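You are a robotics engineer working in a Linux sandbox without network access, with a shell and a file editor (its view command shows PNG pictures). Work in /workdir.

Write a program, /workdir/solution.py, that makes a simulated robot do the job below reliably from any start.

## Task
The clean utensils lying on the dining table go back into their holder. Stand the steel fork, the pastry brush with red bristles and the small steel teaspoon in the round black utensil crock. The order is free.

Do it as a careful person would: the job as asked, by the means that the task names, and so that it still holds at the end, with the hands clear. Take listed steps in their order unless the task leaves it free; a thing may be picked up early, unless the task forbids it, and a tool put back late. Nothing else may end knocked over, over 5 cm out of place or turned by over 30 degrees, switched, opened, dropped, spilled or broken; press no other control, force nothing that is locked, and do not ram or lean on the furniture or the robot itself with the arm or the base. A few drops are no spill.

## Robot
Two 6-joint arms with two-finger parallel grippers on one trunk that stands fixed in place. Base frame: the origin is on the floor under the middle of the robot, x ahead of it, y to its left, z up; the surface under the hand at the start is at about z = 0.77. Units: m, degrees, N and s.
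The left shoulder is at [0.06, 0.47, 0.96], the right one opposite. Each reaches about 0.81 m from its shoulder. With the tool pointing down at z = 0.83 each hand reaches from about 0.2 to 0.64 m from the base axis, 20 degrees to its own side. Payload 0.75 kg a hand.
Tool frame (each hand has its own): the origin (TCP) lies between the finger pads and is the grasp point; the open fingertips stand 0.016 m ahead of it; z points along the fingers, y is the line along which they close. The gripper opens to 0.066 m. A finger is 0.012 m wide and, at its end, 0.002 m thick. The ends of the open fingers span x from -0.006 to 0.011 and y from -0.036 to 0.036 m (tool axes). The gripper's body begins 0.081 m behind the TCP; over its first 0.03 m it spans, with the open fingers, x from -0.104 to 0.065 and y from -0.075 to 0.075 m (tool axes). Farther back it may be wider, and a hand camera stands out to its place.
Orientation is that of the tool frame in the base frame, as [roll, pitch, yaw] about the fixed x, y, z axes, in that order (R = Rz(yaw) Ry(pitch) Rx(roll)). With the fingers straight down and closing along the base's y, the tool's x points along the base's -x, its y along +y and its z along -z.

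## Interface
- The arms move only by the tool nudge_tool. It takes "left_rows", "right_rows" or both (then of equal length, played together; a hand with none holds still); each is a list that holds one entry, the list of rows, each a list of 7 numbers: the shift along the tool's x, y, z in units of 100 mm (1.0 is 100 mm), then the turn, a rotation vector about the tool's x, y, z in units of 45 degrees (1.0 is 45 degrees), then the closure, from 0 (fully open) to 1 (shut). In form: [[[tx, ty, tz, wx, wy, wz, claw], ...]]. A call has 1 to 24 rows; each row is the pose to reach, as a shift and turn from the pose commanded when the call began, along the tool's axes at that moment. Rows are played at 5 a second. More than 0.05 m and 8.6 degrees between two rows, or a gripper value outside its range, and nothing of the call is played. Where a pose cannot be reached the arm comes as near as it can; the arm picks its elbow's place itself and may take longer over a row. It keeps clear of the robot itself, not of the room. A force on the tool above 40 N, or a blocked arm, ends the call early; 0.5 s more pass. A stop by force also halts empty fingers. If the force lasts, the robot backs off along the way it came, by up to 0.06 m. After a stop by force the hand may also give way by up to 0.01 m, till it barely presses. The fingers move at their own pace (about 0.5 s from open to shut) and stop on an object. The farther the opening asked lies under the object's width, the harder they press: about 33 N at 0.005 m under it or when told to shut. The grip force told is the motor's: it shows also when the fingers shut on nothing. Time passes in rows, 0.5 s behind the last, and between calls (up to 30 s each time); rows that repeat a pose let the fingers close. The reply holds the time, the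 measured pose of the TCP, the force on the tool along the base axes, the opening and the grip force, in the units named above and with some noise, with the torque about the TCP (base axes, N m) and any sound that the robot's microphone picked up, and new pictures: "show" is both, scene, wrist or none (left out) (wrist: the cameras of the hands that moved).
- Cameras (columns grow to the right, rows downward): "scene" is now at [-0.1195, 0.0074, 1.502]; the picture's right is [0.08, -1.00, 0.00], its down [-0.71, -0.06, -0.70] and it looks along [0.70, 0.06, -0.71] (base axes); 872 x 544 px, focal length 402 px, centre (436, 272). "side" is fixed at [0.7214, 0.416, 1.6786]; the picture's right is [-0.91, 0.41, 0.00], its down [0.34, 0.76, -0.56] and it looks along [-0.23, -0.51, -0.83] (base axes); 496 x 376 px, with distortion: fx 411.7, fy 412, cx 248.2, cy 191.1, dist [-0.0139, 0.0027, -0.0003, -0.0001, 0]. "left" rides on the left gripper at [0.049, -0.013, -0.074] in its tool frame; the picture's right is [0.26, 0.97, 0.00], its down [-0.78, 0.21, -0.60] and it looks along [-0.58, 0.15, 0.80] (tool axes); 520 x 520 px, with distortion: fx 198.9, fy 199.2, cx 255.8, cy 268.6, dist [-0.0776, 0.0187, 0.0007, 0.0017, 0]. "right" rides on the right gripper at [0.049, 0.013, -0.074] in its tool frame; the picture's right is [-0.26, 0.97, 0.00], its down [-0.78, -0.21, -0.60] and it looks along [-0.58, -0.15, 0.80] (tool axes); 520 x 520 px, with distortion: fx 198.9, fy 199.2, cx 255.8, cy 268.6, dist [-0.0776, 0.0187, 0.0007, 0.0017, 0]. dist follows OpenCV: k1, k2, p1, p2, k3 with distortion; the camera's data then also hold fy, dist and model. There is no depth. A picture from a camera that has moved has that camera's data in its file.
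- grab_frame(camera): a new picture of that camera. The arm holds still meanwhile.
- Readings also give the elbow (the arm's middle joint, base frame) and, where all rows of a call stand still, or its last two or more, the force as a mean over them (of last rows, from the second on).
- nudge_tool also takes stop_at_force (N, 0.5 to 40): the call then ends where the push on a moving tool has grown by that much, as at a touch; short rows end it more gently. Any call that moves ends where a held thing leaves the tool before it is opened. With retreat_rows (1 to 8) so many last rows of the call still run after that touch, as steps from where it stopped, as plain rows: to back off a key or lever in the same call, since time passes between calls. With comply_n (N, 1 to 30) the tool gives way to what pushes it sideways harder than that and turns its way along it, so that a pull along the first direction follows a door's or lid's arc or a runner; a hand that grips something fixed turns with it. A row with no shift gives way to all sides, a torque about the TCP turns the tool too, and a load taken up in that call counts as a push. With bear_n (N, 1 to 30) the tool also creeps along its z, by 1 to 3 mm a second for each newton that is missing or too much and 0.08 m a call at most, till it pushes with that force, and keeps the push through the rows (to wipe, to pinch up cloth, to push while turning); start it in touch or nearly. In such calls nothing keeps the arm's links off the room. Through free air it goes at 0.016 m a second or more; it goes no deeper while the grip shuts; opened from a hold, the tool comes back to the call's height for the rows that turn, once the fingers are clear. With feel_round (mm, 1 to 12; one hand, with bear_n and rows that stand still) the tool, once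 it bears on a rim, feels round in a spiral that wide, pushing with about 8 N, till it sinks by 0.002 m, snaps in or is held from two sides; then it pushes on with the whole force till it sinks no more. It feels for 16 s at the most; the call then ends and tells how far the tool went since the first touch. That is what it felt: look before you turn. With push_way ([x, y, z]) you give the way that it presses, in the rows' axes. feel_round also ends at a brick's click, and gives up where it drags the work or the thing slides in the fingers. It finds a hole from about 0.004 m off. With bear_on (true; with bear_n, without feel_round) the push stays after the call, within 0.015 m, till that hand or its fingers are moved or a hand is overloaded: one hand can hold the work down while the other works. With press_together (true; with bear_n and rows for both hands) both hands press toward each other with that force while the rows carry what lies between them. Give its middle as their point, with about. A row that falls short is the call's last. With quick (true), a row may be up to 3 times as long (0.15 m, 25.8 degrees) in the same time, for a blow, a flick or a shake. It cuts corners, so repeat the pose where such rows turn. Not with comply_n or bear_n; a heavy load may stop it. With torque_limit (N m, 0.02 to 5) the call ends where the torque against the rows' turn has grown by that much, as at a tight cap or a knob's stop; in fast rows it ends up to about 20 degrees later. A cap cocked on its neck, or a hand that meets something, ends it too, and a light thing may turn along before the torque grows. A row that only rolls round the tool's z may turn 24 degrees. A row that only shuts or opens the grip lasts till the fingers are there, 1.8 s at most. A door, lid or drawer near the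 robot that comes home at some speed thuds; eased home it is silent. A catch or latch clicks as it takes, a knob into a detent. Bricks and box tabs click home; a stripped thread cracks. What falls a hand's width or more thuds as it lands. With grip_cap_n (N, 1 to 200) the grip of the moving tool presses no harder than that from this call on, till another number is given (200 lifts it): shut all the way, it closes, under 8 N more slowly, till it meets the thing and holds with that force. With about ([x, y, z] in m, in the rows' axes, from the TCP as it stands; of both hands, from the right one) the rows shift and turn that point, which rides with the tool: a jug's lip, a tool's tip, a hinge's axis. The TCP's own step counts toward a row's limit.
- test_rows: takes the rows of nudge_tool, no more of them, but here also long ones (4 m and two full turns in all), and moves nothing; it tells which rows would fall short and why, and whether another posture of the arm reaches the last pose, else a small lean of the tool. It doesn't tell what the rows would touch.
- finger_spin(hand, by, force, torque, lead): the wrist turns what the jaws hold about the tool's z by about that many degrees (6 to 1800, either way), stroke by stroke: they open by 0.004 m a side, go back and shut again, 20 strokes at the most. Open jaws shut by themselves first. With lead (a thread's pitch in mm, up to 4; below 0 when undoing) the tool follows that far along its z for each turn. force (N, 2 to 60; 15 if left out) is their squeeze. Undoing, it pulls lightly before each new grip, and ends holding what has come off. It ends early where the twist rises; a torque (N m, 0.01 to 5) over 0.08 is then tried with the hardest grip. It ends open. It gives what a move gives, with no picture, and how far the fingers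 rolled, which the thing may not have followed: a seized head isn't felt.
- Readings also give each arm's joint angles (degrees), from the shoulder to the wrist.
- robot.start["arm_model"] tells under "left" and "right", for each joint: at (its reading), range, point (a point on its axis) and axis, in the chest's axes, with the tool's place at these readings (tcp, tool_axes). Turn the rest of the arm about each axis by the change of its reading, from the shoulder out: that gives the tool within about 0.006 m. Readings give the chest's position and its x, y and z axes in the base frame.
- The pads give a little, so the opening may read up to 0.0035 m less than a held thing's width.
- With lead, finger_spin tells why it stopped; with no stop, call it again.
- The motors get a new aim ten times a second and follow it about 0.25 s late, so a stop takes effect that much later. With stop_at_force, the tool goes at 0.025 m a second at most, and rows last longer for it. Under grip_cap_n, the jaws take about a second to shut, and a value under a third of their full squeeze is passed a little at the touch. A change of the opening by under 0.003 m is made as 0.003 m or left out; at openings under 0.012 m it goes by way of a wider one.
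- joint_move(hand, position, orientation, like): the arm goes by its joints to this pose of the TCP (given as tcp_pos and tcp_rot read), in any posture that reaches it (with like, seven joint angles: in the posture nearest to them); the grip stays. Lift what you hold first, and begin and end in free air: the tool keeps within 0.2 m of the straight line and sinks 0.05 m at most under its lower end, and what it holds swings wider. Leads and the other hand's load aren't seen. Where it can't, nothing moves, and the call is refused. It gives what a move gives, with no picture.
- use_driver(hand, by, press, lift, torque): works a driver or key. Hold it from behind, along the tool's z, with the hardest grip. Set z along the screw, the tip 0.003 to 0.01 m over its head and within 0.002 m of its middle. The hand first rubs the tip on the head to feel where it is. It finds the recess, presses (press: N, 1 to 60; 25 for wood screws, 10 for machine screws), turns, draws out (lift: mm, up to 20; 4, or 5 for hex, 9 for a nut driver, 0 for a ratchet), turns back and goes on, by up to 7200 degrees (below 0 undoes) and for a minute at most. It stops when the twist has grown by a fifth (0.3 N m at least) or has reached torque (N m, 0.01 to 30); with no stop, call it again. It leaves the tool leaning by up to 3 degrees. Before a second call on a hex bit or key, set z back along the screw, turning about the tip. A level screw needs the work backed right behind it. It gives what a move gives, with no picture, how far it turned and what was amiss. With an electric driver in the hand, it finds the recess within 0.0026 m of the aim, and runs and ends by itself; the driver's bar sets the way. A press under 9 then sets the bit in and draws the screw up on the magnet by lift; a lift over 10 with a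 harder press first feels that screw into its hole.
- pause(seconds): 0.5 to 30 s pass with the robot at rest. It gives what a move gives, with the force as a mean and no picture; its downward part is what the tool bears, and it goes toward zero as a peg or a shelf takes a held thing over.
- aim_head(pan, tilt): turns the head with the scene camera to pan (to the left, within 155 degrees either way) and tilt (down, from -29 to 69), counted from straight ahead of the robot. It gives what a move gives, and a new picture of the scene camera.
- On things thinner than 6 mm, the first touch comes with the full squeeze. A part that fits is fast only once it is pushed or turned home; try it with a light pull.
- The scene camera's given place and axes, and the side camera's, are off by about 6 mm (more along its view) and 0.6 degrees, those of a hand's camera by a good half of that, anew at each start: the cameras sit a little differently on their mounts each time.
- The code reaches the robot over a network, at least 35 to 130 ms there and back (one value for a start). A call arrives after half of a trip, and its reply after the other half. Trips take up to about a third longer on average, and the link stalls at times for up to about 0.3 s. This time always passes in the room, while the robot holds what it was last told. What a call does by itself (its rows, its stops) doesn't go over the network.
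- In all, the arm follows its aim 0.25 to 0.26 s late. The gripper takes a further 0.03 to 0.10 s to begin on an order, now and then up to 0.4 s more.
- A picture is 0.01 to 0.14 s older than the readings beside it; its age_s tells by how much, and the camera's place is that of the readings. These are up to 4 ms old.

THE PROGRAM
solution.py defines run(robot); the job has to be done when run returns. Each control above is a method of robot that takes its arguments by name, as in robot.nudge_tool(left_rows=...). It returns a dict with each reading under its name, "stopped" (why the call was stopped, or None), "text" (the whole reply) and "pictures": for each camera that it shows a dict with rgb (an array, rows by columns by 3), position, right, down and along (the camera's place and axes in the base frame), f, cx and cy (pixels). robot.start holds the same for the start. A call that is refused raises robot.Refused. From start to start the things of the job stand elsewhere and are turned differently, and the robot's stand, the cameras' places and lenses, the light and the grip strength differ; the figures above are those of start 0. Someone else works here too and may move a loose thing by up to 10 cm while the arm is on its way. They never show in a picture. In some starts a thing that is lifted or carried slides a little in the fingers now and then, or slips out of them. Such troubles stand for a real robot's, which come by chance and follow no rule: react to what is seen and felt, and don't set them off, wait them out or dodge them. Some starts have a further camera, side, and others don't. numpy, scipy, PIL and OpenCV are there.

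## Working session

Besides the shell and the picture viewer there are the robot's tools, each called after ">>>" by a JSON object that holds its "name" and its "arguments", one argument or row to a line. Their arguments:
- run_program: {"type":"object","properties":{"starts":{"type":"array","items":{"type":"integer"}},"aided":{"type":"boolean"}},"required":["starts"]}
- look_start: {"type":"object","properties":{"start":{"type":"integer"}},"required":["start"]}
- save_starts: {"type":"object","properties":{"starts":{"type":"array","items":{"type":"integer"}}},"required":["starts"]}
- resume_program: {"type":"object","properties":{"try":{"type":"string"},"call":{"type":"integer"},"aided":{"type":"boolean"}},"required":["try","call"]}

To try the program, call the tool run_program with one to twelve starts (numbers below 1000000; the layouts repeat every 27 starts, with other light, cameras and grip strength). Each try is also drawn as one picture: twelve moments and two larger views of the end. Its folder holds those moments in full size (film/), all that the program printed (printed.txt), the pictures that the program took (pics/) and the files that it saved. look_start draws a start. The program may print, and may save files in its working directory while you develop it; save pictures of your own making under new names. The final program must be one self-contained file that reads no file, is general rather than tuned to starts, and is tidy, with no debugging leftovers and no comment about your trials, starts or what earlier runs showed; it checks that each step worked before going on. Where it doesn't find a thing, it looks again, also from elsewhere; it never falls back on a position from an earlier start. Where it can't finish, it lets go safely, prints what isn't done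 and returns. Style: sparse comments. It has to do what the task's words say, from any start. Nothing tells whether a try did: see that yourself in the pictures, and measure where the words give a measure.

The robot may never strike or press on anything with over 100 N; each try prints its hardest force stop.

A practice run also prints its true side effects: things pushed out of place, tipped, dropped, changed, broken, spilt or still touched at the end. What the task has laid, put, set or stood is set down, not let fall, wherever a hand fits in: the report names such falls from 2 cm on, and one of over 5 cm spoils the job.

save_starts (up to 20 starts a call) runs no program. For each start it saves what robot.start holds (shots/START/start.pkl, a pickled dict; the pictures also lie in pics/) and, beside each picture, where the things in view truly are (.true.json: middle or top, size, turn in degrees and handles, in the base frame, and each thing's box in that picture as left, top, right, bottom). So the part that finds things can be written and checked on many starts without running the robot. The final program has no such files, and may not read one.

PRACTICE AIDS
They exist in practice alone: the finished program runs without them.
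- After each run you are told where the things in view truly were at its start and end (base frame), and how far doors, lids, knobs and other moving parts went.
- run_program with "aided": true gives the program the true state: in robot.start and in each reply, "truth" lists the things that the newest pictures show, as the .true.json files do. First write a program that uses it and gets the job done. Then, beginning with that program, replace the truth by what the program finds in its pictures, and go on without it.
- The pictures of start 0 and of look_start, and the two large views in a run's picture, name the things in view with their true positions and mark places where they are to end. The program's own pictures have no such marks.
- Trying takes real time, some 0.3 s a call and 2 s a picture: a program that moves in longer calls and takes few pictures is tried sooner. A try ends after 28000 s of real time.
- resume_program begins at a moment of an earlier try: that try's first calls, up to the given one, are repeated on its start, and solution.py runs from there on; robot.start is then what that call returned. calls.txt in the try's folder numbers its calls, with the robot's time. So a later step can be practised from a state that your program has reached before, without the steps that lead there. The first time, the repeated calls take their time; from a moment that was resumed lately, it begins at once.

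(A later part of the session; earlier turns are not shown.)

```bash
cd /workdir; cat src/d_arm.py; cat src/c_plan.py
```

```text
class Arm:
    """One soft-jointed arm; its aim is led ahead of the wanted path by the joints' sag and friction."""

    def __init__(self, robot, hand):
        self.robot, self.hand = robot, hand
        self.opening, self.way, self.bias = FULL_OPENING, np.zeros(6), np.zeros((3, 6))
        self.read(robot.start)
        self.aim, self.load = self.q, None

    def read(self, reply):
        self.q = np.delete(reply[self.hand + "_joint angles"], 2) * DEG
        self.tcp = np.array(reply[self.hand + "_tcp_pos"])
        self.axes = Rotation.from_euler("xyz", reply[self.hand + "_tcp_rot"], degrees=True).as_matrix()
        self.pose, self.width = pose_of(self.tcp, self.axes), reply[self.hand + "_width"]

    def look(self):
        view = self.robot.grab_frame(camera=self.hand)["pictures"][self.hand]
        return dict(view, fingers=self.tcp + finger_solids(self.width) @ self.axes.T, jaws=self.axes[:2, 1])

    def lag(self, q):
        lever = np.sin(q[1] + 0.2) + np.sin(q[1] + q[2])
        sag = np.array([0, 0.93 * lever, 0.2, 0, 0.1, 0])
        friction = np.array([0.13, 0.1 + 0.6 * lever, 0.45, 0.12, 0.25, 0.15])
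        return (sag - self.way * friction) * DEG + self.bias[self.way.astype(int), np.arange(6)]

    def play(self, aims, **options):
        """Play joint aims as rows; False if the force reading stopped them."""
        (tcp0, R0, _), (tcp, R, _) = forward(self.hand, self.aim), forward(self.hand, np.array(aims))
        closure = np.full(len(aims), 1 - self.opening / FULL_OPENING)
        turns = Rotation.from_matrix(R0.T @ R).as_rotvec(degrees=True)
        rows = np.column_stack([(tcp - tcp0) @ R0 / 0.1, turns / 45, closure])
        reply = self.robot.nudge_tool(**{self.hand + "_rows": [rows.tolist()]}, **options)
        self.read(reply)
        self.aim = self.q if reply["stopped"] else aims[-1]
        if reply["stopped"] and "force" not in reply["stopped"]:
            raise Trouble(reply["stopped"])
        return not reply["stopped"]

    def sweep(self, aims, pace):
        """Play joint aims so that each call starts and ends gently."""
        aims = np.array([self.aim, *aims])
        tcp, R, _ = forward(self.hand, aims)
        turned = Rotation.from_matrix(np.swapaxes(R[:-1], 1, 2) @ R[1:]).magnitude()
        turned = np.maximum(turned, np.abs(np.diff(aims, axis=0)).max(1) / 1.5)
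        marks = np.append(0, np.cumsum(np.maximum(norm(np.diff(tcp, axis=0)) / 0.045, turned / (8 * DEG)))) / pace
        bounds = np.linspace(0, marks[-1], int(marks[-1] / 14) + 2)
        for a, b in zip(bounds, bounds[1:]):
            ease = (1 - np.cos(np.linspace(0, np.pi, int(1.6 * (b - a)) + 3)[1:])) / 2
            if not self.play(np.column_stack([np.interp(a + (b - a) * ease, marks, joint) for joint in aims.T])):
                return False
        return True

    def follow(self, path, pace=1.0, learn=True):
        """Follow a joint path through free air."""
        for _ in range(9):
            path = path + np.linspace(1, 0, len(path))[:, None] * (self.q - path[0])
            aims, mark, travel = [], self.q, np.zeros(6)
            for q in path[1:]:
                moved = np.abs(q - mark) > 0.12 * DEG
                way = np.where(moved, np.sign(q - mark), self.way)
                travel = travel * (way == self.way) + moved * np.abs(q - mark)
                self.way, mark = way, np.where(moved, q, mark)
                aims.append(q - self.lag(q))
            if self.sweep(aims, pace):
                break
            at = norm(path[:-1] - self.q).argmin()
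            # Near full reach friction alone trips the rows' force limit; a short joint move gets past that.
            if norm(wrist_offset(self.hand, self.pose)) > 0.565:
                self.hop(aims[min(at + 2, len(aims) - 1)])
                at += 3
                if at >= len(aims):
                    return
            path = path[at:]
        else:
            raise Trouble("the arm is held up")
        if learn:
            miss = np.clip(self.q - path[-1], -DEG, DEG) * (travel > 0.3 * DEG)
            self.bias += 0.3 * miss
            self.bias[self.way.astype(int), np.arange(6)] += 0.3 * miss

    def move(self, knots, pace=1.0, learn=True):
        path = glide(self.hand, [self.pose, *knots])
        if not smooth(path):
            raise Trouble("the wrist cannot follow that way")
        self.follow(path, pace, learn)

    def settle(self, goal, tolerance=0.003):
        goal = within_reach(self.hand, goal)
        for _ in range(2):
            if norm(self.pose[:2] - goal[:2]) > tolerance or abs(self.pose[2] - goal[2]) > 2 * tolerance:
                self.move([goal], 0.3)

    def grip(self, opening):
        self.opening = opening
        if not (self.play([self.aim] * 3) or self.play([self.aim] * 3)):
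            raise Trouble("the fingers are held up")

    def check_load(self):
        if self.width < 0.003:
            raise Trouble("it has left the fingers")

    def let_go(self, by):
        self.grip(self.width + by)
        if self.width < self.opening - 0.006:
            raise Trouble("the fingers do not open")
        self.load = None

    def touch_down(self, goal):
        """Sink until the table stops the fingertips, then take the push off."""
        self.move([goal + 0.003 * UP], 0.2, False)
        for depth in np.arange(0.001, 0.026, 0.004):
            height, aim = self.pose[2], inverse(self.hand, goal - depth * UP)
            if not self.sweep([aim - self.lag(aim)], 0.1) and self.pose[2] < goal[2] + 0.012:
                return
            if height - self.pose[2] < 0.0012 and self.pose[2] > goal[2] - depth + 0.001:
                break
        else:
            raise Trouble("no table under the fingertips")
        self.sweep([inverse(self.hand, self.pose + 0.002 * UP)], 0.3)

    def hop(self, aim):
        """A joint move, which also fixes the pose that the robot counts its rows from."""
        tcp, R, _ = forward(self.hand, aim)
        angles = Rotation.from_matrix(R).as_euler("xyz", degrees=True)
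        self.read(self.robot.joint_move(hand=self.hand, position=tcp.tolist(), orientation=angles.tolist(),
                                        like=np.insert(aim / DEG, 2, 0).tolist()))
        self.aim = aim

    def rest_at(self, pose):
        self.hop(inverse(self.hand, pose))
        self.way = np.zeros(6)
        self.bias -= self.bias[1:].mean(0) / 2


class Room:
    """What is known of the table and the things on it."""

    def __init__(self, outline):
        self.outline, self.middle, self.crock, self.bottle = outline, outline[:, 1].mean(), None, None
        self.lying, self.standing, self.failed, self.misses = {}, {}, [], []

    def shift(self, by):
        """Take over the offset between two cameras' views of the same things."""
        self.crock, self.bottle = self.crock + by, None if self.bottle is None else self.bottle + by
        self.lying = {name: thing._replace(middle=thing.middle + by) for name, thing in self.lying.items()}

    def inside(self, xy):
        """Distance from the table's edge."""
        edge = np.roll(self.outline, -1, 0) - self.outline
        normal = np.column_stack([-edge[:, 1], edge[:, 0]]) / norm(edge)[:, None]
        return (xy @ normal.T - np.sum(normal * self.outline, 1)).min(-1)

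    def gap_to_tall(self, points, crock=True):
        gap = np.ones(points.shape[:-1])
        if crock:
            top = max([RIM] + [FLOOR + KINDS[name].length for name in self.standing])
            gap = gap_to_cylinder(points, self.crock, CROCK_TOP + 0.2 * (top - RIM), top)
        if self.bottle is not None:
            gap = np.minimum(gap, gap_to_cylinder(points, self.bottle, BOTTLE_RADIUS, BOTTLE_TOP))
        return gap

    def gap_to_lying(self, xy, but):
        gap = np.ones(xy.shape[:-1])
        for name, thing in self.lying.items():
            if name != but:
                kind, d = KINDS[name], xy - thing.middle
                along = np.clip(d @ unit(thing.yaw), -kind.length / 2, kind.length / 2)
                width = width_at(kind, along + kind.length / 2)
                gap = np.minimum(gap, norm(d - along[..., None] * unit(thing.yaw)) - width / 2)
        return gap

    def drop_risk(self, points):
        """How likely a thing that slips here is to go over the table's edge or to hit the bottle."""
        xy, spread = points[..., :2], 0.05 + 0.7 * np.minimum(points[..., 2] - TABLE, 0.18)
        risk = squeeze(self.inside(xy) / spread, 1, 0.3)
        return risk if self.bottle is None else risk + 0.4 * squeeze(norm(xy - self.bottle) / spread, 1, 0.3)

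    def clearance(self, hand, q, opening, hold=None, crock=True):
        """Least distance of gripper, forearm and load from the tall things, the table and the trunk."""
        local = hull_points(opening, 0.045)
        points = placed(hand, q, local)
        tcp, R, elbow = forward(hand, q)
        forearm = np.linspace(elbow, tcp - WRIST * R[..., 2], 7, axis=-2)
        gaps = [self.gap_to_tall(points, crock), self.gap_to_tall(forearm) - 0.035,
                points[..., local[:, 2] < -0.06, 2] - TABLE,
                np.maximum(points[..., 0] - TRUNK_FRONT, points[..., 2] - TRUNK_TOP - 0.03)]
        if hold:
            gaps.append(self.gap_to_tall(placed(hand, q, load_points(hold)), crock) - 0.012)
        return np.min([g.min(-1) for g in gaps], 0)


def squeeze(value, easy, tight):
    """Cost that rises from 0 at the easy value to 1 at the tight one."""
    return np.maximum((value - easy) / (tight - easy), 0) ** 2


def strain(hand, pose):
    """How awkward a pose is for the arm; infinite where it is out of reach."""
    q, reach = inverse(hand, pose), norm(wrist_offset(hand, pose))
    spare = np.minimum(q - JOINT_LOW, JOINT_HIGH - q)
    cost = squeeze(reach, 0.555, REACH) + squeeze(spare[..., 2:].min(-1), 20 * DEG, 4 * DEG)
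    cost += squeeze(np.abs(q[..., 3]), 90 * DEG, 150 * DEG) + 0.3 * (q[..., 5] / np.pi) ** 2
    return np.where((reach < REACH - 0.002) & (spare.min(-1) > 2 * DEG), cost, np.inf)


# top: the pose above the mouth; foot and upper: where the utensil's ends come to rest, from the crock's axis.
Release = namedtuple("Release", "cost pose top foot upper")
# The share of its fall by which the foot of a leaning utensil skips on towards the wall.
SKIP = 0.25


def lowered(way, share):
    """The pose at this share of the way down: straight through the mouth, then over to the foot's place."""
    aside = np.clip((share - 0.35) / 0.45, 0, 1)
    return way.top + (way.pose - way.top) * [aside, aside, share, 0, 0, 0]


def height_to_clear(room, pose, opening):
    """How much higher than these poses the hand must stay for the rim and the utensils that stand in the crock."""
    local = hull_points(opening, 0.013) - [0, 0, PINCH]
    points = pose[:, None, :3] + local[local[:, 2] > -0.155] @ np.swapaxes(tool_axes(pose), 1, 2)
    xy = points[..., :2] - room.crock
    below = RIM * (np.abs(norm(xy) - (MOUTH + CROCK_TOP) / 2) < 0.010)
    for name, other in room.standing.items():
        below = np.maximum(below, (FLOOR + KINDS[name].length) * (norm(xy - other.upper) < 0.025))
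    return (below + 0.007 - points[..., 2]).max(-1, initial=0.003)


def release(room, hand, hold, like=None):
    """How to let the held utensil down into the crock, leaning towards a free part of the wall near its foot."""
    kind = KINDS[hold.name]
    drop, short = kind.length - hold.inset, kind.length < RIM - FLOOR
    if short:
        slants, offsets, asides = (-17, -13, 13, 17), [0.006], [0]
    else:
        slants, offsets, asides = (-13, -9, 9, 13), (0.004, 0.014), np.linspace(-0.022, 0.022, 5)
    heading, slant, offset, aside = grid(np.arange(0, 360, 6) * DEG, np.array(slants) * DEG, offsets, asides)
    # A long one's foot strays the way the fingers point; a short one's skips farther when it leans towards the hand.
    offset = offset + (0.003 if short else -0.003) * np.sign(slant * hold.angle)
    wall, outward = unit(heading + np.pi * (slant > 0)), bearing(hand, room.crock)
    foot = offset[:, None] * wall + aside[:, None] * unit(heading + np.pi / 2)
    upper = foot + (np.sqrt(0.065 ** 2 - aside ** 2) - offset)[:, None] * wall
    held = foot + drop * np.abs(np.sin(slant))[:, None] * wall
    pose = poses(room.crock + held, FLOOR + drop * np.cos(slant), outward + wrap(heading - outward), slant - hold.angle)
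    cost = (1.2 if short else 0.4) * (np.abs(slant) < slant.max()) + (aside / 0.028) ** 2 + 0.3 * (offset < 0.008)
    cost += 0.5 * squeeze(np.abs(pose[:, 4]), 60 * DEG, 85 * DEG)
    cost += 1.0 * (hold.angle < 0) if short else squeeze(norm(held) + kind.height / 2, 0.046, 0.058)
    for name, other in room.standing.items():
        apart = norm(np.linspace(foot - other.foot, upper - other.upper, 4)).min(0)
        cost += (1.5 if name == "teaspoon" else 1) * squeeze(apart, 0.036, 0.018)
    if like is not None:
        cost += (norm(wrap(pose[:, 3:] - like[3:])) / (15 * DEG)) ** 2 + (norm(pose[:, :2] - like[:2]) / 0.04) ** 2
    keep = np.flatnonzero(norm(wrist_offset(hand, pose)) < REACH + (0.01 if like is not None else -0.015))
    keep = keep[np.argsort(cost[keep])[:500]]
    pose, wall, foot, upper, cost = pose[keep], wall[keep], foot[keep], upper[keep], cost[keep]

    # A utensil can only droop the way the fingers point, so it enters a little to the other side of the axis.
    entry = (0.008 if short else 0.018) * np.sign(hold.angle) * unit(pose[:, 3])
    top = pose + np.pad(entry - foot, ((0, 0), (0, 4))) + (RIM + 0.035 - FLOOR) * UP
    stray = norm(placed(hand, inverse(hand, top - 0.035 * UP), load_points(hold))[:, -1, :2] - room.crock)
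    fall = height_to_clear(room, pose, width_at(kind, hold.inset) + 0.012)
    pose[:, 2] += fall
    cost += strain(hand, pose) + (fall / 0.034) ** 2 + (3 if short else 1) * (fall > 0.05)
    cost += (like is None) * squeeze(stray, 0.021, 0.036)
    for k in np.argsort(cost)[:20]:
        if np.isfinite(cost[k]) and fall[k] < 0.075 and (stray[k] < 0.042 or like is not None):
            path = glide(hand, [top[k], pose[k]])
            if smooth(path) and room.clearance(hand, path, 0.02, crock=False).min() > 0.02:
                return Release(cost[k], pose[k], top[k], foot[k] + SKIP * fall[k] * wall[k], upper[k])
    return None


def table_poses(xy, heading, tilt):
    """Poses in which the fingertips' lowest corners touch the table at xy."""
    ahead = 0.003 * np.clip(tilt / (20 * DEG), -1, 1)
    height = 0.002 * np.cos(tilt) + 0.006 * np.abs(np.sin(tilt))
    return poses(xy + ahead[..., None] * unit(heading), TABLE + height, heading, tilt)


def pinch_poses(xy, yaw, angle):
    """Poses that pinch a lying utensil at xy so that it is held at this angle to the fingers."""
    return table_poses(xy, yaw + np.pi * (angle < 0), np.sign(angle) * np.pi / 2 - angle)


def table_strain(hand, pose):
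    cost = strain(hand, pose) + squeeze(norm(wrist_offset(hand, pose)), 0.56, 0.58)
    return cost + squeeze(pose[..., 4], 10 * DEG, 42 * DEG) + squeeze(pose[..., 4], -20 * DEG, -40 * DEG)


# slack: how far aside the open fingers may come down without landing on the utensil.
Grasp = namedtuple("Grasp", "cost hand pose hold opening slack")
CARRY_ANGLES = {way * np.pi / 2 - tilt * DEG: 0.0 for way in (1, -1) for tilt in range(-35, 41, 5)}


def standing_angles(room, hand, name):
    """The angles of a hold at the handle's end in which this hand can stand the utensil, with the cost of that."""
    releases = {a: release(room, hand, Hold(name, KINDS[name].inset, a)) for a in CARRY_ANGLES if abs(a) < 86 * DEG}
    return {angle: found.cost for angle, found in releases.items() if found}


def grasps(room, hand, name, thing, angles):
    """Grasps at these angles, best first: at the handle's end, or anywhere and more askew if only to carry it."""
    kind, carry = KINDS[name], angles is CARRY_ANGLES
    insets = kind.balance * np.array([0.3, 0.65, 1.0, 1.35, 1.7, 2.1]) if carry else [kind.inset]
    skews = np.arange(-60, 61, 10) if carry else np.arange(-12, 13, 3)
    inset, angle, skew = grid(insets, list(angles), skews * DEG)
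    xy = thing.middle + (inset - kind.length / 2)[:, None] * unit(thing.yaw)
    pose = pinch_poses(xy, thing.yaw + skew, angle)
    fingertip = 0.006 + 0.6 * kind.height * np.tan(np.abs(pose[:, 4]) + 0.3)
    taken = width_at(kind, inset) / 2 + np.abs(np.sin(skew)) * fingertip
    opening = np.minimum(2 * (taken + 0.0115) / np.cos(skew), FULL_OPENING)
    slack = opening / 2 * np.cos(skew) - taken
    cost = table_strain(hand, pose) + [angles[a] for a in angle] + (skew / ((20 if carry else 8) * DEG)) ** 2
    cost += 2 * carry * (inset / kind.balance - 1) ** 2
    cost += 2 * squeeze(room.inside(xy), 0.025, 0.0) + squeeze(slack, 0.011, 0.007)
    if name == "fork" and not carry:
        # Steeply tilted fingertips hold too little of the thin handle to keep its weight from turning it.
        cost += 2 * squeeze(np.abs(pose[:, 4]), 14 * DEG, 25 * DEG)
    for other in room.failed:
        cost += 1.5 * (norm(pose[:, :2] - other[:2]) < 0.03) * (norm(wrap(pose[:, 3:] - other[3:])) < 15 * DEG)
    overhang = np.minimum(inset, kind.length - inset) - 1.5 * taken * np.abs(np.tan(skew))
    keep = np.flatnonzero(np.isfinite(cost) & (slack > 0.004) & (overhang > 0.01))
    keep = keep[np.argsort(cost[keep])[:600 if carry else 250]]
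    inset, angle, skew, pose = inset[keep], angle[keep], skew[keep], pose[keep]
    opening, slack, cost = opening[keep], slack[keep], cost[keep]

    gap = np.min([room.clearance(hand, inverse(hand, pose + z * UP), 0.05) + z / 4 for z in (0, 0.08)], 0)
    xy, outer = pose[:, None, :2], (opening / 2 + 0.006)[:, None] * unit(pose[:, 3] + np.pi / 2)
    jaws = xy + np.linspace(-1, 1, 5)[:, None] * outer[:, None]
    span = np.linspace(0, kind.length, 8) - inset[:, None]
    swept = np.hstack([xy + span[..., None] * unit(thing.yaw + share * skew)[:, None] for share in (0.5, 1)])
    cost += 2 * squeeze(gap, 0.04, 0.018) + squeeze(room.gap_to_lying(jaws, name).min(-1), 0.012, 0.0)
    cost += squeeze(room.gap_to_tall(np.insert(swept, 2, TABLE, -1)).min(-1), 0.02, 0.0)
    return [Grasp(cost[k], hand, pose[k], Hold(name, inset[k], angle[k]), opening[k], slack[k])
            for k in np.argsort(cost) if gap[k] > 0.012]


def staging(room, grasp, taker, angles):
    """Where a utensil held in this grasp is best laid for the taker: the cost and the hand's pose there."""
    name, inset, angle = grasp.hold
    kind = KINDS[name]
    x, y, yaw = grid(np.arange(0.34, 0.70, 0.02), np.arange(-0.46, 0.47, 0.02), np.arange(0, 360, 15) * DEG)
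    xy = np.column_stack([x, y])
    pose = table_poses(xy, yaw + np.pi * (angle < 0), grasp.pose[4])
    cost = table_strain(grasp.hand, pose) + norm(xy - grasp.pose[:2]) / 0.4
    keep = np.isfinite(cost)
    xy, yaw, pose, cost = xy[keep], yaw[keep], pose[keep], cost[keep]
    body = xy[:, None] + (np.linspace(0, kind.length, 8) - inset)[:, None] * unit(yaw)[:, None]
    edge, others = room.inside(body).min(1), room.gap_to_lying(body, name).min(1)
    tall = room.gap_to_tall(np.insert(body, 2, TABLE, -1)).min(1)
    cost += squeeze(edge, 0.08, 0.04) + squeeze(others, 0.055, 0.03) + squeeze(tall, 0.07, 0.04)
    keep = np.flatnonzero((edge > 0.025) & (others > 0.024) & (tall > 0.028))
    handle = body[keep, 0] + kind.inset * unit(yaw[keep])
    hoped = np.min([table_strain(taker, pinch_poses(handle, yaw[keep], a)) + extra for a, extra in angles.items()], 0)
    order = np.argsort(cost[keep] + hoped)[:400]
    keep, hoped = keep[order], hoped[order]
    gap = room.clearance(grasp.hand, inverse(grasp.hand, pose[keep]), 0.05)
    cost[keep] += np.where(gap > 0.015, 2 * squeeze(gap, 0.04, 0.018), np.inf)
    best = np.inf, None
    for bound, k in sorted(zip(cost[keep] + hoped, keep))[:80]:
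        if bound < best[0]:
            for taken in grasps(room, taker, name, Lying(body[k].mean(0), yaw[k], 0), angles)[:1]:
                best = min(best, (cost[k] + taken.cost, pose[k]), key=lambda option: option[0])
    return best


# spot: where the fingertips come down, along and across the utensil from its middle.
Rake = namedtuple("Rake", "cost hand pose spot stroke")


def crowding(room, name, middle, yaw):
    """How badly a utensil would lie there for taking it."""
    body = middle[..., None, :] + np.linspace(-0.5, 0.5, 7)[:, None] * KINDS[name].length * unit(yaw)[..., None, :]
    tall = room.gap_to_tall(np.insert(body, 2, TABLE, -1))
    reach = np.min([norm(middle - shoulder(hand)[:2]) for hand in SIDE], 0)
    cost = 3 * squeeze(tall, 0.12, 0.04).mean(-1) + squeeze(tall.min(-1), 0.015, 0.0) + squeeze(reach, 0.55, 0.62)
    edge, others = room.inside(body).min(-1), room.gap_to_lying(body, name).min(-1)
    return cost + squeeze(edge, 0.06, 0.02) + squeeze(others, 0.025, 0.0)


def raking(room, name):
    """A stroke of the shut fingertips, behind the utensil or on it, out of a place where it is hard to grasp."""
    kind, thing = KINDS[name], room.lying[name]
    share, way, length, behind = grid(np.linspace(-0.42, 0.42, 7), np.arange(0, 360, 30) * DEG, (0.06, 0.1), (0, 1))
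    width = width_at(kind, (share + 0.5) * kind.length)
    spot = np.column_stack([share * kind.length, -behind * np.sign(np.sin(way)) * (width / 2 + 0.013)])
    doubt = np.where(behind, squeeze(np.abs(np.cos(way)), 0.4, 0.5), 1.5 + 2.5 * (width < 0.018))
    start = thing.middle + spot @ turn(2, -thing.yaw)[:2, :2]
    way, yaw = thing.yaw + way, thing.yaw
    stroke = length[:, None] * unit(way)
    for _ in range(5):
        yaw = yaw + length / 6 * np.sin(way - yaw) * share / (kind.length * (share ** 2 + 0.08))
    gain = crowding(room, name, start + stroke - spot[:, :1] * unit(yaw), yaw)
    gain -= crowding(room, name, thing.middle, np.array(thing.yaw))
    useful = np.flatnonzero((gain < -0.3) & (doubt < 9))
    k, heading, tilt = grid(useful, np.arange(0, 360, 15) * DEG, np.array([-35, -20, 0, 20, 38]) * DEG)
    first, last = table_poses(start[k], heading, tilt), table_poses(start[k] + stroke[k], heading, tilt)
    options = []
    for hand in SIDE:
        cost = gain[k] + table_strain(hand, first) + strain(hand, last) + doubt[k]
        cost += sum(1.5 * (norm(first[:, :2] - other[:2]) < 0.02) for other in room.failed)
        keep = np.flatnonzero(np.isfinite(cost))
        keep = keep[np.argsort(cost[keep])[:2000]]
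        passed = np.array([first[keep] + 0.08 * UP, first[keep], last[keep]])
        gap = room.clearance(hand, inverse(hand, passed), 0.02).min(0)
        cost[keep] += 2 * squeeze(gap, 0.04, 0.018)
        options += [Rake(cost[i], hand, first[i], spot[k[i]], stroke[k[i]]) for i in keep[gap > 0.01]]
    return min(options, key=lambda option: option.cost, default=None)


# taker is None if the grasping hand stands the utensil itself; angles are those of the hand that comes last.
Plan = namedtuple("Plan", "cost grasp taker angles")
RELAY_COST, TWO_RELAYS_COST = 2.0, 15.0


def plan(room, name):
    """The easiest next step for a utensil: to stand it, to lay it where it can be taken well, or to rake it free."""
    thing = room.lying[name]
    carries = {hand: grasps(room, hand, name, thing, CARRY_ANGLES) for hand in SIDE}
    easiest = min((found[0].cost for found in carries.values() if found), default=np.inf)
    if easiest > 7 and (rake := raking(room, name)) and rake.cost < easiest - 5:
        return rake
    takers = {hand: angles for hand in SIDE if (angles := standing_angles(room, hand, name))}
    plans = [Plan(grasp.cost, grasp, None, angles)
             for hand, angles in takers.items() for grasp in grasps(room, hand, name, thing, angles)[:1]]
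    for hand, (taker, angles) in itertools.product(SIDE, takers.items()):
        options = {}
        for grasp in carries[hand]:
            options.setdefault((grasp.hold.angle > 0, round(grasp.pose[4] / (25 * DEG))), grasp)
        for grasp in list(options.values())[:4]:
            if grasp.cost + RELAY_COST + min(angles.values()) < min([p.cost for p in plans], default=np.inf):
                cost = grasp.cost + RELAY_COST + staging(room, grasp, taker, angles)[0]
                plans.append(Plan(cost, grasp, taker, angles))
                if hand != taker and cost > TWO_RELAYS_COST:
                    cost = grasp.cost + TWO_RELAYS_COST + staging(room, grasp, taker, CARRY_ANGLES)[0]
                    plans.append(Plan(cost, grasp, taker, CARRY_ANGLES))
    return min((p for p in plans if np.isfinite(p.cost)), key=lambda p: p.cost, default=None)


def detours(room, hand, start, goal, loaded):
    """Joint paths from start to goal at several heights: direct, drawn in, or by way of the table's middle."""
    drawn_in = -unit(bearing(hand, np.array([start[:2], goal[:2]])))
    shifts = [0 * drawn_in, 0.08 * drawn_in, 0.16 * drawn_in]
    if loaded:
        shifts += [[share * ([0.58, room.middle] - start[:2]), [0, 0]] for share in (0.35, 0.7)]
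    for height, shift in itertools.product((0.0, 0.82, 0.85, 0.9, 0.96, 1.02, 1.08, 1.14, 1.2), shifts):
        vias = np.array([start, goal])
        vias[:, 2] = np.maximum(vias[:, 2], height)
        vias[:, :2] += shift
        for a, b in (vias, (vias[0], goal), (start, vias[1])):
            first, last = glide(hand, [start, a]), glide(hand, [b, goal])
            for middle in (glide(hand, [a, b]), swing(first[-1], last[0])):
                yield np.vstack([first, middle, last])


def route(room, hand, start, goal, opening, hold=None):
    """A joint path from start to goal with room to spare, which keeps a load over the table."""
    local = np.vstack([finger_solids(opening)[:, 0], *([load_points(hold)] if hold else [])])
    options = []
    for path in filter(smooth, detours(room, hand, start, goal, hold is not None)):
        points = placed(hand, path, local)
        low = points[..., 2].min(-1) - TABLE
        steps = norm(np.diff(points[:, [0, -1]], axis=0)).mean(1)
        cost = steps.sum() + 0.3 * squeeze(low.min(), min(0.035, low[0], low[-1]), 0.0)
        cost += 0.1 * squeeze(path[:, 4].min(), 25 * DEG, 14 * DEG)
        cost += 0.006 * np.minimum(squeeze(path[:, 2], 56 * DEG, 46 * DEG), 2).sum()
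        if hold:
            cost += steps @ room.drop_risk(points[1:, [-8, -4]]).mean(1) / 0.15
        if low.min() > min(0.015, low[0], low[-1]) - 0.003:
            options.append((cost, path))
    ends = min(0.045, room.clearance(hand, inverse(hand, np.array([start, goal])), opening, hold).min())
    best = np.inf, None
    for cost, path in sorted(options, key=lambda option: option[0]):
        if cost < best[0]:
            gap = room.clearance(hand, path[::2], opening, hold)
            cost += 0.5 * squeeze(gap, 0.055, 0.03).mean() + 0.3 * squeeze(gap.min(), ends, ends - 0.01)
            if gap.min() > min(0.012, ends - 0.004) and cost < best[0]:
                best = cost, path
    if best[1] is None:
        raise Trouble("no free way for the arm")
    return best[1]
```

```bash
cd /workdir; cat src/a_geometry.py src/b_vision.py; cat build.sh clean.sh dev/ed.py
```

```text
"""Stand the teaspoon, the fork and the pastry brush in the utensil crock.

The head's camera finds the things and a hand's camera aims each grasp. A utensil is pinched at the end of its
handle, turned head down and lowered into the crock; one that lies badly for that is first laid or raked elsewhere.

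A pose is [x, y, z, heading, tilt, lean]: the pinch point between the fingertips, the bearing of
the plane between the jaws, the fingers' forward tilt in that plane and the plane's sideways lean.
"""
import itertools
from collections import namedtuple

import cv2
import numpy as np
from scipy import ndimage, optimize
from scipy.spatial.transform import Rotation

DEG = np.pi / 180
TABLE, FLOOR, RIM = 0.77, 0.777, 0.94
CROCK_TOP, CROCK_BASE, MOUTH = 0.075, 0.068, 0.070
BOTTLE_RADIUS, BOTTLE_TOP = 0.028, TABLE + 0.10
EDGE_FACE, FAR = 0.015, 0.92
TRUNK_FRONT, TRUNK_TOP = 0.135, 0.90

# Scores of an outline in a picture.
UNSEEN, GONE, SHOWS, CROCK_SHOWS = 0.15, 0.21, 0.38, 0.45

# inset and balance: from the handle's end to the grips for standing it and for a level carry.
Kind = namedtuple("Kind", "length height inset balance stations widths")
KINDS = {
    "teaspoon": Kind(0.130, 0.005, 0.014, 0.045, (0, 0.090, 0.095, 0.102, 0.110, 0.119, 0.126, 0.130),
                     (0.0134, 0.0064, 0.0156, 0.0234, 0.026, 0.0234, 0.0156, 0.001)),
    "fork": Kind(0.180, 0.005, 0.020, 0.070, (0, 0.125, 0.126, 0.180), (0.0134, 0.007, 0.022, 0.022)),
    "pastry brush": Kind(0.206, 0.012, 0.035, 0.090, (0, 0.003, 0.010, 0.060, 0.100, 0.147, 0.148, 0.206),
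                         (0.002, 0.013, 0.0186, 0.0172, 0.0186, 0.026, 0.036, 0.036)),
}

SIDE = {"right": 1.0, "left": -1.0}
UPPER, FORE, WRIST, PINCH = np.array([0.06, 0.0, 0.30]), 0.30, 0.20, 0.014
REACH = 0.597
JOINT_LOW = np.array([-170, -100, 5, -165, 14, -168]) * DEG
JOINT_HIGH = np.array([170, 70, 170, 165, 122, 168]) * DEG
FULL_OPENING = 0.066
GRIPPER_BLOCKS = [((-0.03, -0.075, -0.111), (0.03, 0.075, -0.08)), ((0.038, -0.026, -0.09), (0.065, 0.026, -0.066)),
                  ((-0.11, -0.025, -0.137), (-0.06, 0.025, -0.088)), ((-0.04, -0.035, -0.23), (0.04, 0.035, -0.11))]
UP = np.array([0, 0, 1.0, 0, 0, 0])


class Trouble(Exception):
    """A step did not go as planned."""


def turn(axis, angle):
    i, j = (axis + 1) % 3, (axis + 2) % 3
    R = np.zeros(np.shape(angle) + (3, 3))
    R[..., axis, axis] = 1
    R[..., i, i] = R[..., j, j] = np.cos(angle)
    R[..., j, i], R[..., i, j] = np.sin(angle), -np.sin(angle)
    return R


def unit(angle):
    return np.stack([np.cos(angle), np.sin(angle)], -1)


def wrap(angle):
    return (angle + np.pi) % (2 * np.pi) - np.pi


def norm(v):
    return np.linalg.norm(v, axis=-1)


def grid(*axes):
    return [a.ravel() for a in np.meshgrid(*axes, indexing="ij")]


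def poses(xy, z, heading, tilt, lean=0.0):
    return np.stack(np.broadcast_arrays(xy[..., 0], xy[..., 1], z, heading, tilt, lean), -1)


def shoulder(hand):
    return np.array([0.06, -0.47 * SIDE[hand], 0.96])


def bearing(hand, xy):
    d = xy - shoulder(hand)[:2]
    return np.arctan2(d[..., 1], d[..., 0])


def tool_axes(pose):
    return turn(2, pose[..., 3]) @ turn(0, pose[..., 5]) @ turn(1, np.pi - pose[..., 4])


def wrist_offset(hand, pose):
    return pose[..., :3] - (WRIST + PINCH) * tool_axes(pose)[..., 2] - shoulder(hand)


def forward(hand, q):
    """The TCP, the tool's axes and the elbow at these joint angles."""
    s = SIDE[hand]
    upper = turn(2, s * q[..., 0]) @ turn(1, q[..., 1])
    fore = upper @ turn(1, q[..., 2])
    R = fore @ turn(2, s * q[..., 3]) @ turn(1, q[..., 4]) @ turn(2, s * q[..., 5])
    elbow = shoulder(hand) + upper @ UPPER
    return elbow + FORE * fore[..., 2] + WRIST * R[..., 2], R, elbow


def inverse(hand, pose):
    """Joint angles for the pose; one that lies too far out is drawn in level towards the shoulder."""
    s, w, upper = SIDE[hand], wrist_offset(hand, pose), norm(UPPER)
    out = np.minimum(norm(w[..., :2]), np.sqrt(np.maximum(REACH ** 2 - w[..., 2] ** 2, 0.01)))
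    bend = np.arccos(np.clip((out ** 2 + w[..., 2] ** 2 - upper ** 2 - FORE ** 2) / (2 * upper * FORE), -1, 1))
    waist = np.arctan2(w[..., 1], w[..., 0])
    slope = np.arctan2(out, w[..., 2]) - np.arctan2(FORE * np.sin(bend), upper + FORE * np.cos(bend))
    lift = slope - np.arctan2(UPPER[0], UPPER[2])
    M = np.swapaxes(turn(2, waist) @ turn(1, slope + bend), -1, -2) @ tool_axes(pose)
    return np.stack([s * waist, lift, slope + bend - lift, s * np.arctan2(M[..., 1, 2], M[..., 0, 2]),
                     np.arccos(np.clip(M[..., 2, 2], -1, 1)), s * np.arctan2(M[..., 2, 1], -M[..., 2, 0])], -1)


def in_range(q, margin=0.0):
    return np.all((q > JOINT_LOW + margin) & (q < JOINT_HIGH - margin), -1)


def pose_of(tcp, R):
    heading, lean = np.arctan2(-R[0, 1], R[1, 1]), np.arcsin(R[2, 1])
    fingers = (turn(2, heading) @ turn(0, lean)).T @ R[:, 2]
    return np.array([*(tcp + PINCH * R[:, 2]), heading, np.arctan2(fingers[0], -fingers[2]), lean])


def within_reach(hand, pose):
    return pose_of(*forward(hand, inverse(hand, pose))[:2])


def glide(hand, knots):
    """Joint path through the poses, turning the way that the wrist's range allows."""
    knots = np.array(knots)
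    outward = bearing(hand, knots[:, :2])
    knots[:, 3] = outward + wrap(knots[:, 3] - outward)
    steps = np.abs(np.diff(knots, axis=0)) / [0.01, 0.01, 0.01, 3 * DEG, 3 * DEG, 3 * DEG]
    legs = [np.linspace(a, b, int(n) + 3)[1:] for a, b, n in zip(knots, knots[1:], steps.max(1))]
    return inverse(hand, np.vstack([knots[:1], *legs]))


def swing(start, goal):
    """Joint path that is straight in the joints."""
    return np.linspace(start, goal, int(np.abs(goal - start).max() / (3 * DEG)) + 3)


def smooth(path):
    return in_range(path, -3 * DEG).all() and np.abs(np.diff(path, axis=0)).max() < 20 * DEG


def width_at(kind, inset):
    return np.interp(inset, kind.stations, kind.widths)


def finger_solids(opening):
    """The corners of each finger, in the tool frame."""
    z, half, thick = np.array([[0.016, -0.051, -0.07], [0.006, 0.027, 0.027], [0.002, 0.028, 0.028]])
    finger = np.vstack([np.column_stack([a * half, opening / 2 + b * thick, z]) for a in (-1, 1) for b in (0, 1)])
    return np.array([finger * [1, -1, 1], finger])


def hull_points(opening, spacing):
    """Points on the fingers and the gripper's body, in the tool frame."""
    corners = finger_solids(opening).reshape(8, 3, 3)
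    parts = [np.linspace(corners[:, 0], corners[:, 1], int(0.15 / spacing)).reshape(-1, 3), corners[:, 2]]
    for low, high in GRIPPER_BLOCKS:
        ticks = [np.linspace(a, b, int((b - a) / spacing) + 2) for a, b in zip(low, high)]
        parts.append(np.column_stack(grid(*ticks)))
    return np.vstack(parts)


# inset: from the handle's end to the pinch; angle: from the fingers' direction forward to the head.
Hold = namedtuple("Hold", "name inset angle")


def load_points(hold):
    """Points along the held utensil up to its head, in the tool frame."""
    s = np.linspace(0, KINDS[hold.name].length, 8) - hold.inset
    return [0, 0, PINCH] + s[:, None] * [-np.sin(hold.angle), 0, np.cos(hold.angle)]


def placed(hand, q, points):
    tcp, R, _ = forward(hand, q)
    return tcp[..., None, :] + points @ np.swapaxes(R, -1, -2)


def gap_to_cylinder(points, centre, radius, top):
    side, above = norm(points[..., :2] - centre) - radius, points[..., 2] - top
    return np.where((side > 0) & (above > 0), np.hypot(side, above), np.maximum(side, above))


def project(view, points):
    d = points - view["position"]
    depth = np.maximum(d @ view["along"], 1e-3)
    x, y = d @ view["right"] / depth, d @ view["down"] / depth
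    k1, k2, p1, p2, k3 = view.get("dist", np.zeros(5))
    r2 = np.minimum(x * x + y * y, 5.0)
    gain = 1 + r2 * (k1 + r2 * (k2 + r2 * k3))
    x, y = x * gain + 2 * p1 * x * y + p2 * (r2 + 2 * x * x), y * gain + p1 * (r2 + 2 * y * y) + 2 * p2 * x * y
    return np.stack([view["f"] * x + view["cx"], view.get("fy", view["f"]) * y + view["cy"]], -1)


def sample(image, pixels):
    """The image at these pixels, NaN outside it."""
    flat = pixels.reshape(-1, pixels.shape[-2], 2).astype(np.float32)
    values = cv2.remap(image.astype(np.float32), flat, None, cv2.INTER_LINEAR, borderValue=(np.nan,) * 4)
    return values.reshape(pixels.shape[:-1] + image.shape[2:])


def plane(middle, half, step, z=TABLE):
    x, y = [m + np.arange(-h, h + step / 2, step) for m, h in zip(middle, half)]
    return np.stack(np.broadcast_arrays(x[:, None], y[None], z), -1)


def redness(rgb):
    return (rgb[..., 0] - 2 * rgb[..., 1] + rgb[..., 2]) / (rgb.sum(-1) + 15)


def largest_blob(mask, radius):
    disc = cv2.getStructuringElement(cv2.MORPH_ELLIPSE, (2 * radius + 1,) * 2)
    labels, count = ndimage.label(cv2.morphologyEx(mask.astype(np.uint8), cv2.MORPH_OPEN, disc))
    return labels == 1 + np.argmax(np.bincount(labels.ravel())[1:]) if count else labels > 0


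def table_outline(front, middle, half, depth):
    angle = np.linspace(90, 270, 31) * DEG
    straight = np.linspace(front + depth, 1.1, 6)[1:]
    x = np.concatenate([straight[::-1], front + depth * (1 + np.cos(angle)), straight])
    return np.column_stack([x, middle + half * np.concatenate([np.ones(5), np.sin(angle), -np.ones(5)])])


def find_table(view):
    """Counter-clockwise outline of the red-brown table top with its rounded end."""
    red = np.clip(redness(cv2.GaussianBlur(view["rgb"].astype(np.float32), (0, 0), 2)), -0.02, 0.12)

    def contrast(shape, offsets):
        front, middle, half, depth = shape
        rings = np.array([table_outline(front - d, middle, half + d, depth + d) for d in (*-offsets, *offsets)])
        inner, outer = np.split(sample(red, project(view, np.insert(rings, 2, TABLE, -1))), 2)
        return np.nan_to_num(inner - outer).mean()

    shapes = itertools.product(np.arange(0.2, 0.42, 0.02), np.arange(-0.4, 0.41, 0.02), [0.5], [0.4])
    shape = max(shapes, key=lambda s: contrast(s, np.array([0.015, 0.04])))
    fit = optimize.minimize(lambda s: -contrast(s, np.array([0.008, 0.016, 0.03])), shape, method="Nelder-Mead",
                            options={"initial_simplex": shape + 0.02 * np.eye(5, 4), "xatol": 1e-3})
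    return table_outline(*fit.x + [EDGE_FACE, 0, -0.005, -EDGE_FACE])


def find_bottle(view, room):
    """Foot of the yellow bottle that stands among the utensils."""
    points = plane((0.7, 0), (0.45, 0.7), 0.003)
    rgb = np.nan_to_num(sample(cv2.GaussianBlur(view["rgb"].astype(np.float32), (0, 0), 1), project(view, points)))
    blob = largest_blob((redness(rgb) < -0.09) & (room.inside(points[..., :2]) > 0), 3)
    if blob.sum() < 60:
        return None
    seen = points[blob][:, :2]
    away = seen.mean(0) - view["position"][:2]
    away /= norm(away)
    return seen.mean(0) + away * (np.percentile((seen - seen.mean(0)) @ away, 1) + 0.02)


def circle(centre, radius, angle=np.linspace(2 * np.pi, 0, 48, False)):
    """Points round a level circle, clockwise from above."""
    return np.asarray(centre)[..., None, :] + radius * np.insert(unit(angle), 2, 0, -1)


def silhouette(view, solid, margin):
    hull = cv2.convexHull(np.clip(project(view, solid), -3000, 3000).astype(np.int32))
    mask = cv2.fillConvexPoly(np.zeros(view["rgb"].shape[:2], np.uint8), hull, 1)
    return (cv2.dilate if margin > 0 else cv2.erode)(mask, np.ones((2 * abs(margin) + 1,) * 2)) > 0


def shades(view):
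    """Brightness, redness and their local spread in units of a faint edge; NaN behind the hand's own fingers."""
    rgb = cv2.GaussianBlur(view["rgb"].astype(np.float32), (0, 0), 0.7)
    maps = np.dstack([np.log(rgb.mean(-1) + 8) / 0.6, redness(rgb) / 0.05])
    maps = np.dstack([maps, cv2.blur(cv2.morphologyEx(maps, cv2.MORPH_GRADIENT, np.ones((7, 7))).sum(-1), (5, 5))])
    for finger in view.get("fingers", ()):
        maps[silhouette(view, finger, 4)] = np.nan
    return maps


def across_outline(view, maps, outline, reach):
    """The maps so many pixels inside and outside closed outlines that run clockwise from above."""
    pixels = project(view, outline)
    tangent = np.roll(pixels, -1, -2) - np.roll(pixels, 1, -2)
    inward = tangent[..., ::-1] * [-1, 1] / (norm(tangent)[..., None] + 1e-9)
    return sample(maps, pixels + reach * inward), sample(maps, pixels - reach * inward)


def saturate(contrast):
    return np.nan_to_num(contrast ** 2 / (1 + contrast ** 2), nan=UNSEEN)


def climb(score, start, steps, rounds):
    """Pattern search for the parameters with the highest score."""
    moves = np.column_stack(grid(*[(0, -1, 1)] * len(start))) * steps
    best = np.array(start, float)
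    for _ in range(rounds):
        for _ in range(6):
            scores = score(best + moves)
            best = best + moves[scores.argmax()]
            if scores.argmax() == 0:
                break
        moves = moves / 2
    return best, scores.max()


def find_crock(view, middle, half):
    """The middle of the dark crock as seen from afar, and how well it shows."""
    maps = shades(view)
    pixel = norm(view["position"] - [*middle, RIM]) / view["f"]

    def darker(outline, reach):
        inside, outside = across_outline(view, maps, outline, reach)
        return saturate(1.2 * np.maximum(outside - inside, 0)[..., 0])

    def score(places, reach):
        towards = view["position"] - places
        near_half = np.arctan2(towards[:, 1:2], towards[:, :1]) + np.linspace(85, -85, 12) * DEG
        foot = circle(places - [0, 0, RIM - TABLE], CROCK_BASE, near_half)
        sides = np.linspace(circle(places, CROCK_TOP, near_half), foot, 10, axis=1)[:, :-1]
        wall = darker(np.concatenate([sides[:, :, 0], foot, sides[:, ::-1, -1]], 1), reach + 1)[:, 1:-1]
        mouth = darker(circle(places, MOUTH), reach)
        return 0.6 * mouth.mean(-1) + 0.4 * wall.mean(-1) - 500 * (places[:, 2] - RIM) ** 2

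    places = plane(middle, half, 0.008, RIM).reshape(-1, 3)
    place, _ = climb(lambda p: score(p, 0.008 / pixel), places[score(places, 0.008 / pixel).argmax()], 0.003, 1)
    place, best = climb(lambda p: score(p, max(0.0022 / pixel, 1.2)), place, 0.002, 3)
    return place[:2], best


def find_rim(view, guess):
    """The middle of the crock's rim as the hand's camera sees it from close by, or None if too little of it shows."""
    if view["position"][2] < RIM + 0.06:
        return None
    maps = shades(view)

    def edges(places, reach):
        """How the rim's outer edge shows against the room, and its inner edge against the dark inside."""
        rims = np.array([circle(places, radius, np.linspace(2 * np.pi, 0, 72, False)) for radius in (CROCK_TOP, MOUTH)])
        inside, outside = across_outline(view, maps, rims, reach)
        contrast = np.maximum(outside - inside, 0)[..., :2].sum(-1)
        contrast[0, np.sum((view["position"] - rims[0]) * (rims[0] - places[:, None]), -1) > 0] = np.nan
        return contrast ** 2 / (1 + contrast ** 2)

    def score(places, reach):
        astray = norm((places - [*guess, RIM]) * [2, 2, 8])
        return np.nan_to_num(edges(places, reach), nan=0.4).mean((0, 2)) - astray ** 2

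    places = np.vstack([plane(guess, (0.036, 0.036), 0.004, RIM + dz).reshape(-1, 3) for dz in (-0.008, 0, 0.008)])
    places = places[np.argsort(-score(places, 7))[:8]]
    fits = [climb(lambda p: score(p, 4) + score(p, 2), place, 0.002, 3) for place in places]
    place = max(fits, key=lambda fit: fit[1])[0]
    shown = edges(place[None], 3)
    return place if np.nansum(shown) > 30 and np.nanmean(shown) > 0.5 else None


def outline_of(kind):
    """Points round the utensil: along it from its middle, and across it."""
    s, half = kind.stations, np.array(kind.widths) / 2
    corners = np.column_stack([np.r_[s, s[::-1], 0] - kind.length / 2, np.r_[half, -half[::-1], half[0]]])
    way = np.append(0, np.cumsum(norm(np.diff(corners, axis=0) * [1, 2])))
    return np.column_stack([np.interp(np.linspace(0, way[-1], 100, False), way, c) for c in corners.T])


def edge_contrast(step, red=False):
    """How much a step from the wood to a utensil shows: steel and the brush's handle are less red."""
    return np.abs(step[..., 0]) + np.where(red, 0.7 * np.abs(step[..., 1]), np.maximum(-step[..., 1], 0))


def rough_places(view, maps, room, middle, half, step=0.002):
    """For each utensil, places (x, y, yaw) where both of its long edges show, best first."""
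    points = plane(middle, (half + 0.11,) * 2, step, TABLE + 0.004)
    flat = sample(maps[..., :2], project(view, points))
    size, border = len(flat), round(0.11 / step)
    centre, inner = np.full(2, (size - 1) / 2), size - 2 * border
    if half > 0.1:
        from_edge = room.inside(points[::4, ::4, :2]).repeat(4, 0).repeat(4, 1)[:size, :size]
        flat[(from_edge < 0.005) | (points[..., 0] > FAR)] = np.nan

    def shifted(image, rows, columns):
        return image[border - 2 + rows:, border + columns:][:inner, :inner]

    found = {name: [] for name in KINDS}
    for yaw in np.arange(0, 180, 4) * DEG:
        spin = turn(2, yaw)[:2, :2]
        turned = cv2.warpAffine(flat, np.column_stack([spin[::-1], centre - spin[::-1] @ centre]), (size, size),
                                flags=cv2.WARP_INVERSE_MAP | cv2.INTER_LINEAR, borderValue=(np.nan,) * 4)
        steps = turned[:-3] - turned[3:]
        left, right = saturate(edge_contrast(steps)), saturate(edge_contrast(-steps))
        for (name, kind), way in itertools.product(KINDS.items(), (1, -1)):
            s = np.linspace(0.006, min(kind.length - 0.008, 0.165), 16)
            offsets = np.column_stack([way * (s - kind.length / 2), width_at(kind, s) / 2])
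            score = sum(np.minimum(shifted(left, r, c), shifted(right, -r, c))
                        for c, r in np.round(offsets / step).astype(int))
            for _ in range(3):
                r, c = np.unravel_index(score.argmax(), score.shape)
                xy = middle + step * spin @ ([c + border, r + border - 0.5] - centre)
                found[name].append((-score[r, c], *xy, yaw + np.pi * (way < 0)))
                score[max(r - 8, 0):r + 9, max(c - 15, 0):c + 16] = 0
    for name, places in found.items():
        found[name] = []
        for _, *place in sorted(places)[:150]:
            if all(norm(np.subtract(place, p)[:2]) > 0.018 or abs(wrap(place[2] - p[2])) > 0.3 for p in found[name]):
                found[name].append(place)
    return found


Lying = namedtuple("Lying", "middle yaw score")


def fit_utensil(view, maps, name, guess, table=TABLE, part=np.inf):
    """Fit the place, turn and apparent size of the utensil's outline, or of this much of its handle, to the edges."""
    local, brush = outline_of(KINDS[name]), name == "pastry brush"
    weights = local[:, 0] + KINDS[name].length / 2 < part
    ferrule = np.column_stack(grid((0.038, 0.050), (-0.006, 0, 0.006)))

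    def score(fits):
        def lay(points):
            flat = fits[:, None, :2] + fits[:, 3, None, None] * points @ turn(2, -fits[:, 2])[:, :2, :2]
            return np.insert(flat, 2, table + KINDS[name].height / 2 + 0.0008, -1)

        inside, outside = across_outline(view, maps, lay(local), 1.5)
        share = edge_contrast(inside - outside, brush & (local[:, 0] > 0.044)) / (1 + (inside + outside)[..., 2] / 2)
        total = np.average(np.nan_to_num(share, nan=UNSEEN), -1, weights * np.where(np.isnan(share), 0.4, 1))
        total -= 2 * (fits[:, 3] - 1) ** 2
        if brush and weights.all():
            handle, head = np.split(sample(maps[..., 1], project(view, lay(ferrule))), 2, -1)
            total += 0.2 * np.tanh(np.nan_to_num(head - handle, nan=2).mean(-1) / 4) - 0.07
        return total

    (x, y, yaw, scale), best = climb(score, [*guess, 1], [0.004, 0.004, 2 * DEG, 0.03], 4)
    # Lying across the view, its apparent size tells its range; lying along it, the handle's end is what counts.
    across = abs(unit(yaw) @ view.get("jaws", np.zeros(2)))
    shift = across * ([x, y] - view["position"][:2]) / scale + (1 - across) * KINDS[name].length / 2 * unit(yaw)
    return Lying([x, y] + (1 - scale) * shift, yaw, best)


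def refine(view, name, known, table, by_end):
    """Fit a utensil anew in a close view; by_end places it lengthwise by the end of its handle alone."""
    maps = shades(view)

    def best(thing, shifts, part):
        guesses = thing.middle + np.array(shifts) @ turn(2, -thing.yaw)[:2, :2]
        fits = [fit_utensil(view, maps, name, [*xy, thing.yaw], table, part) for xy in guesses]
        return max(fits, key=lambda fit: fit.score)

    whole = best(known, [(0, 0), (0, 0.005), (0, -0.005), (0.012, 0), (-0.012, 0)], np.inf)
    if by_end:
        end, along = best(whole, [(s, 0) for s in np.arange(-0.025, 0.011, 0.005)], 0.04), unit(whole.yaw)
        if end.score > SHOWS - 0.09:
            return whole._replace(middle=whole.middle + along * ((end.middle - whole.middle) @ along))
    return whole


def find_utensils(view, room, middle, half, wanted):
    """The utensils that lie in a patch of the table; no two are taken for the same thing."""
    maps = shades(view)
    if view["position"][2] > RIM + 0.1:
        for centre, radius, top in ((room.crock, CROCK_TOP + 0.004, RIM), (room.bottle, 0.022, BOTTLE_TOP)):
            if centre is not None:
                maps[silhouette(view, np.vstack([circle([*centre, z], radius) for z in (TABLE, top)]), 1)] = np.nan
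    options = []
    for name, places in rough_places(view, maps, room, np.array(middle), half).items():
        options.append([(0, name, None)])
        for fit in (fit_utensil(view, maps, name, place) for place in places[:16]):
            gain = fit.score - SHOWS - 0.07 * (name not in wanted)
            gain -= 0.03 * sum(norm(fit.middle - xy) < 0.03 for xy in room.misses)
            if known := room.lying.get(name):
                near = np.exp(-(norm(fit.middle - known.middle) / 0.04) ** 2)
                gain += 0.05 * near * max(np.cos(fit.yaw - known.yaw), 0.5)
            if gain > 0:
                options[-1].append((gain, name, fit))

    def apart(a, b):
        d = (b.middle - a.middle) @ turn(2, a.yaw)[:2, :2]
        return abs(d[0]) > 0.11 or abs(d[1]) > 0.018 or abs(np.sin(a.yaw - b.yaw)) > 0.35

    def possible(choice):
        return all(apart(*pair) for pair in itertools.combinations([fit for _, _, fit in choice if fit], 2))

    best = max(filter(possible, itertools.product(*options)), key=lambda choice: sum(gain for gain, _, _ in choice))
    return {name: fit for _, name, fit in best if fit}
#!/bin/sh
cd /workdir
cat src/a_geometry.py src/b_vision.py src/c_plan.py src/d_arm.py src/e_job.py > solution.py
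for f in "$@"; do cat dev/$f.py >> solution.py; done
python3 -m py_compile solution.py && wc -l solution.py
#!/bin/sh
cd /workdir
cat src/a_geometry.py src/b_vision.py src/c_plan.py src/d_arm.py src/e_job.py | grep -v '^ *note(\|^ *debug_look(' > solution.py
python3 -m py_compile solution.py && wc -l solution.py
def sub(path, old, new, count=1):
    s=open(path).read()
    assert s.count(old)>=1, (path, old)
    if count==1: assert s.count(old)==1, (path, old, s.count(old))
    open(path,'w').write(s.replace(old,new))
def cut(path, start, end, new=""):
    s=open(path).read(); i=s.index(start); j=s.index(end,i) if end else len(s)
    open(path,'w').write(s[:i]+new+s[j:])
A,B,C,D,E=[f'/workdir/src/{n}.py' for n in ('a_geometry','b_vision','c_plan','d_arm','e_job')]
```

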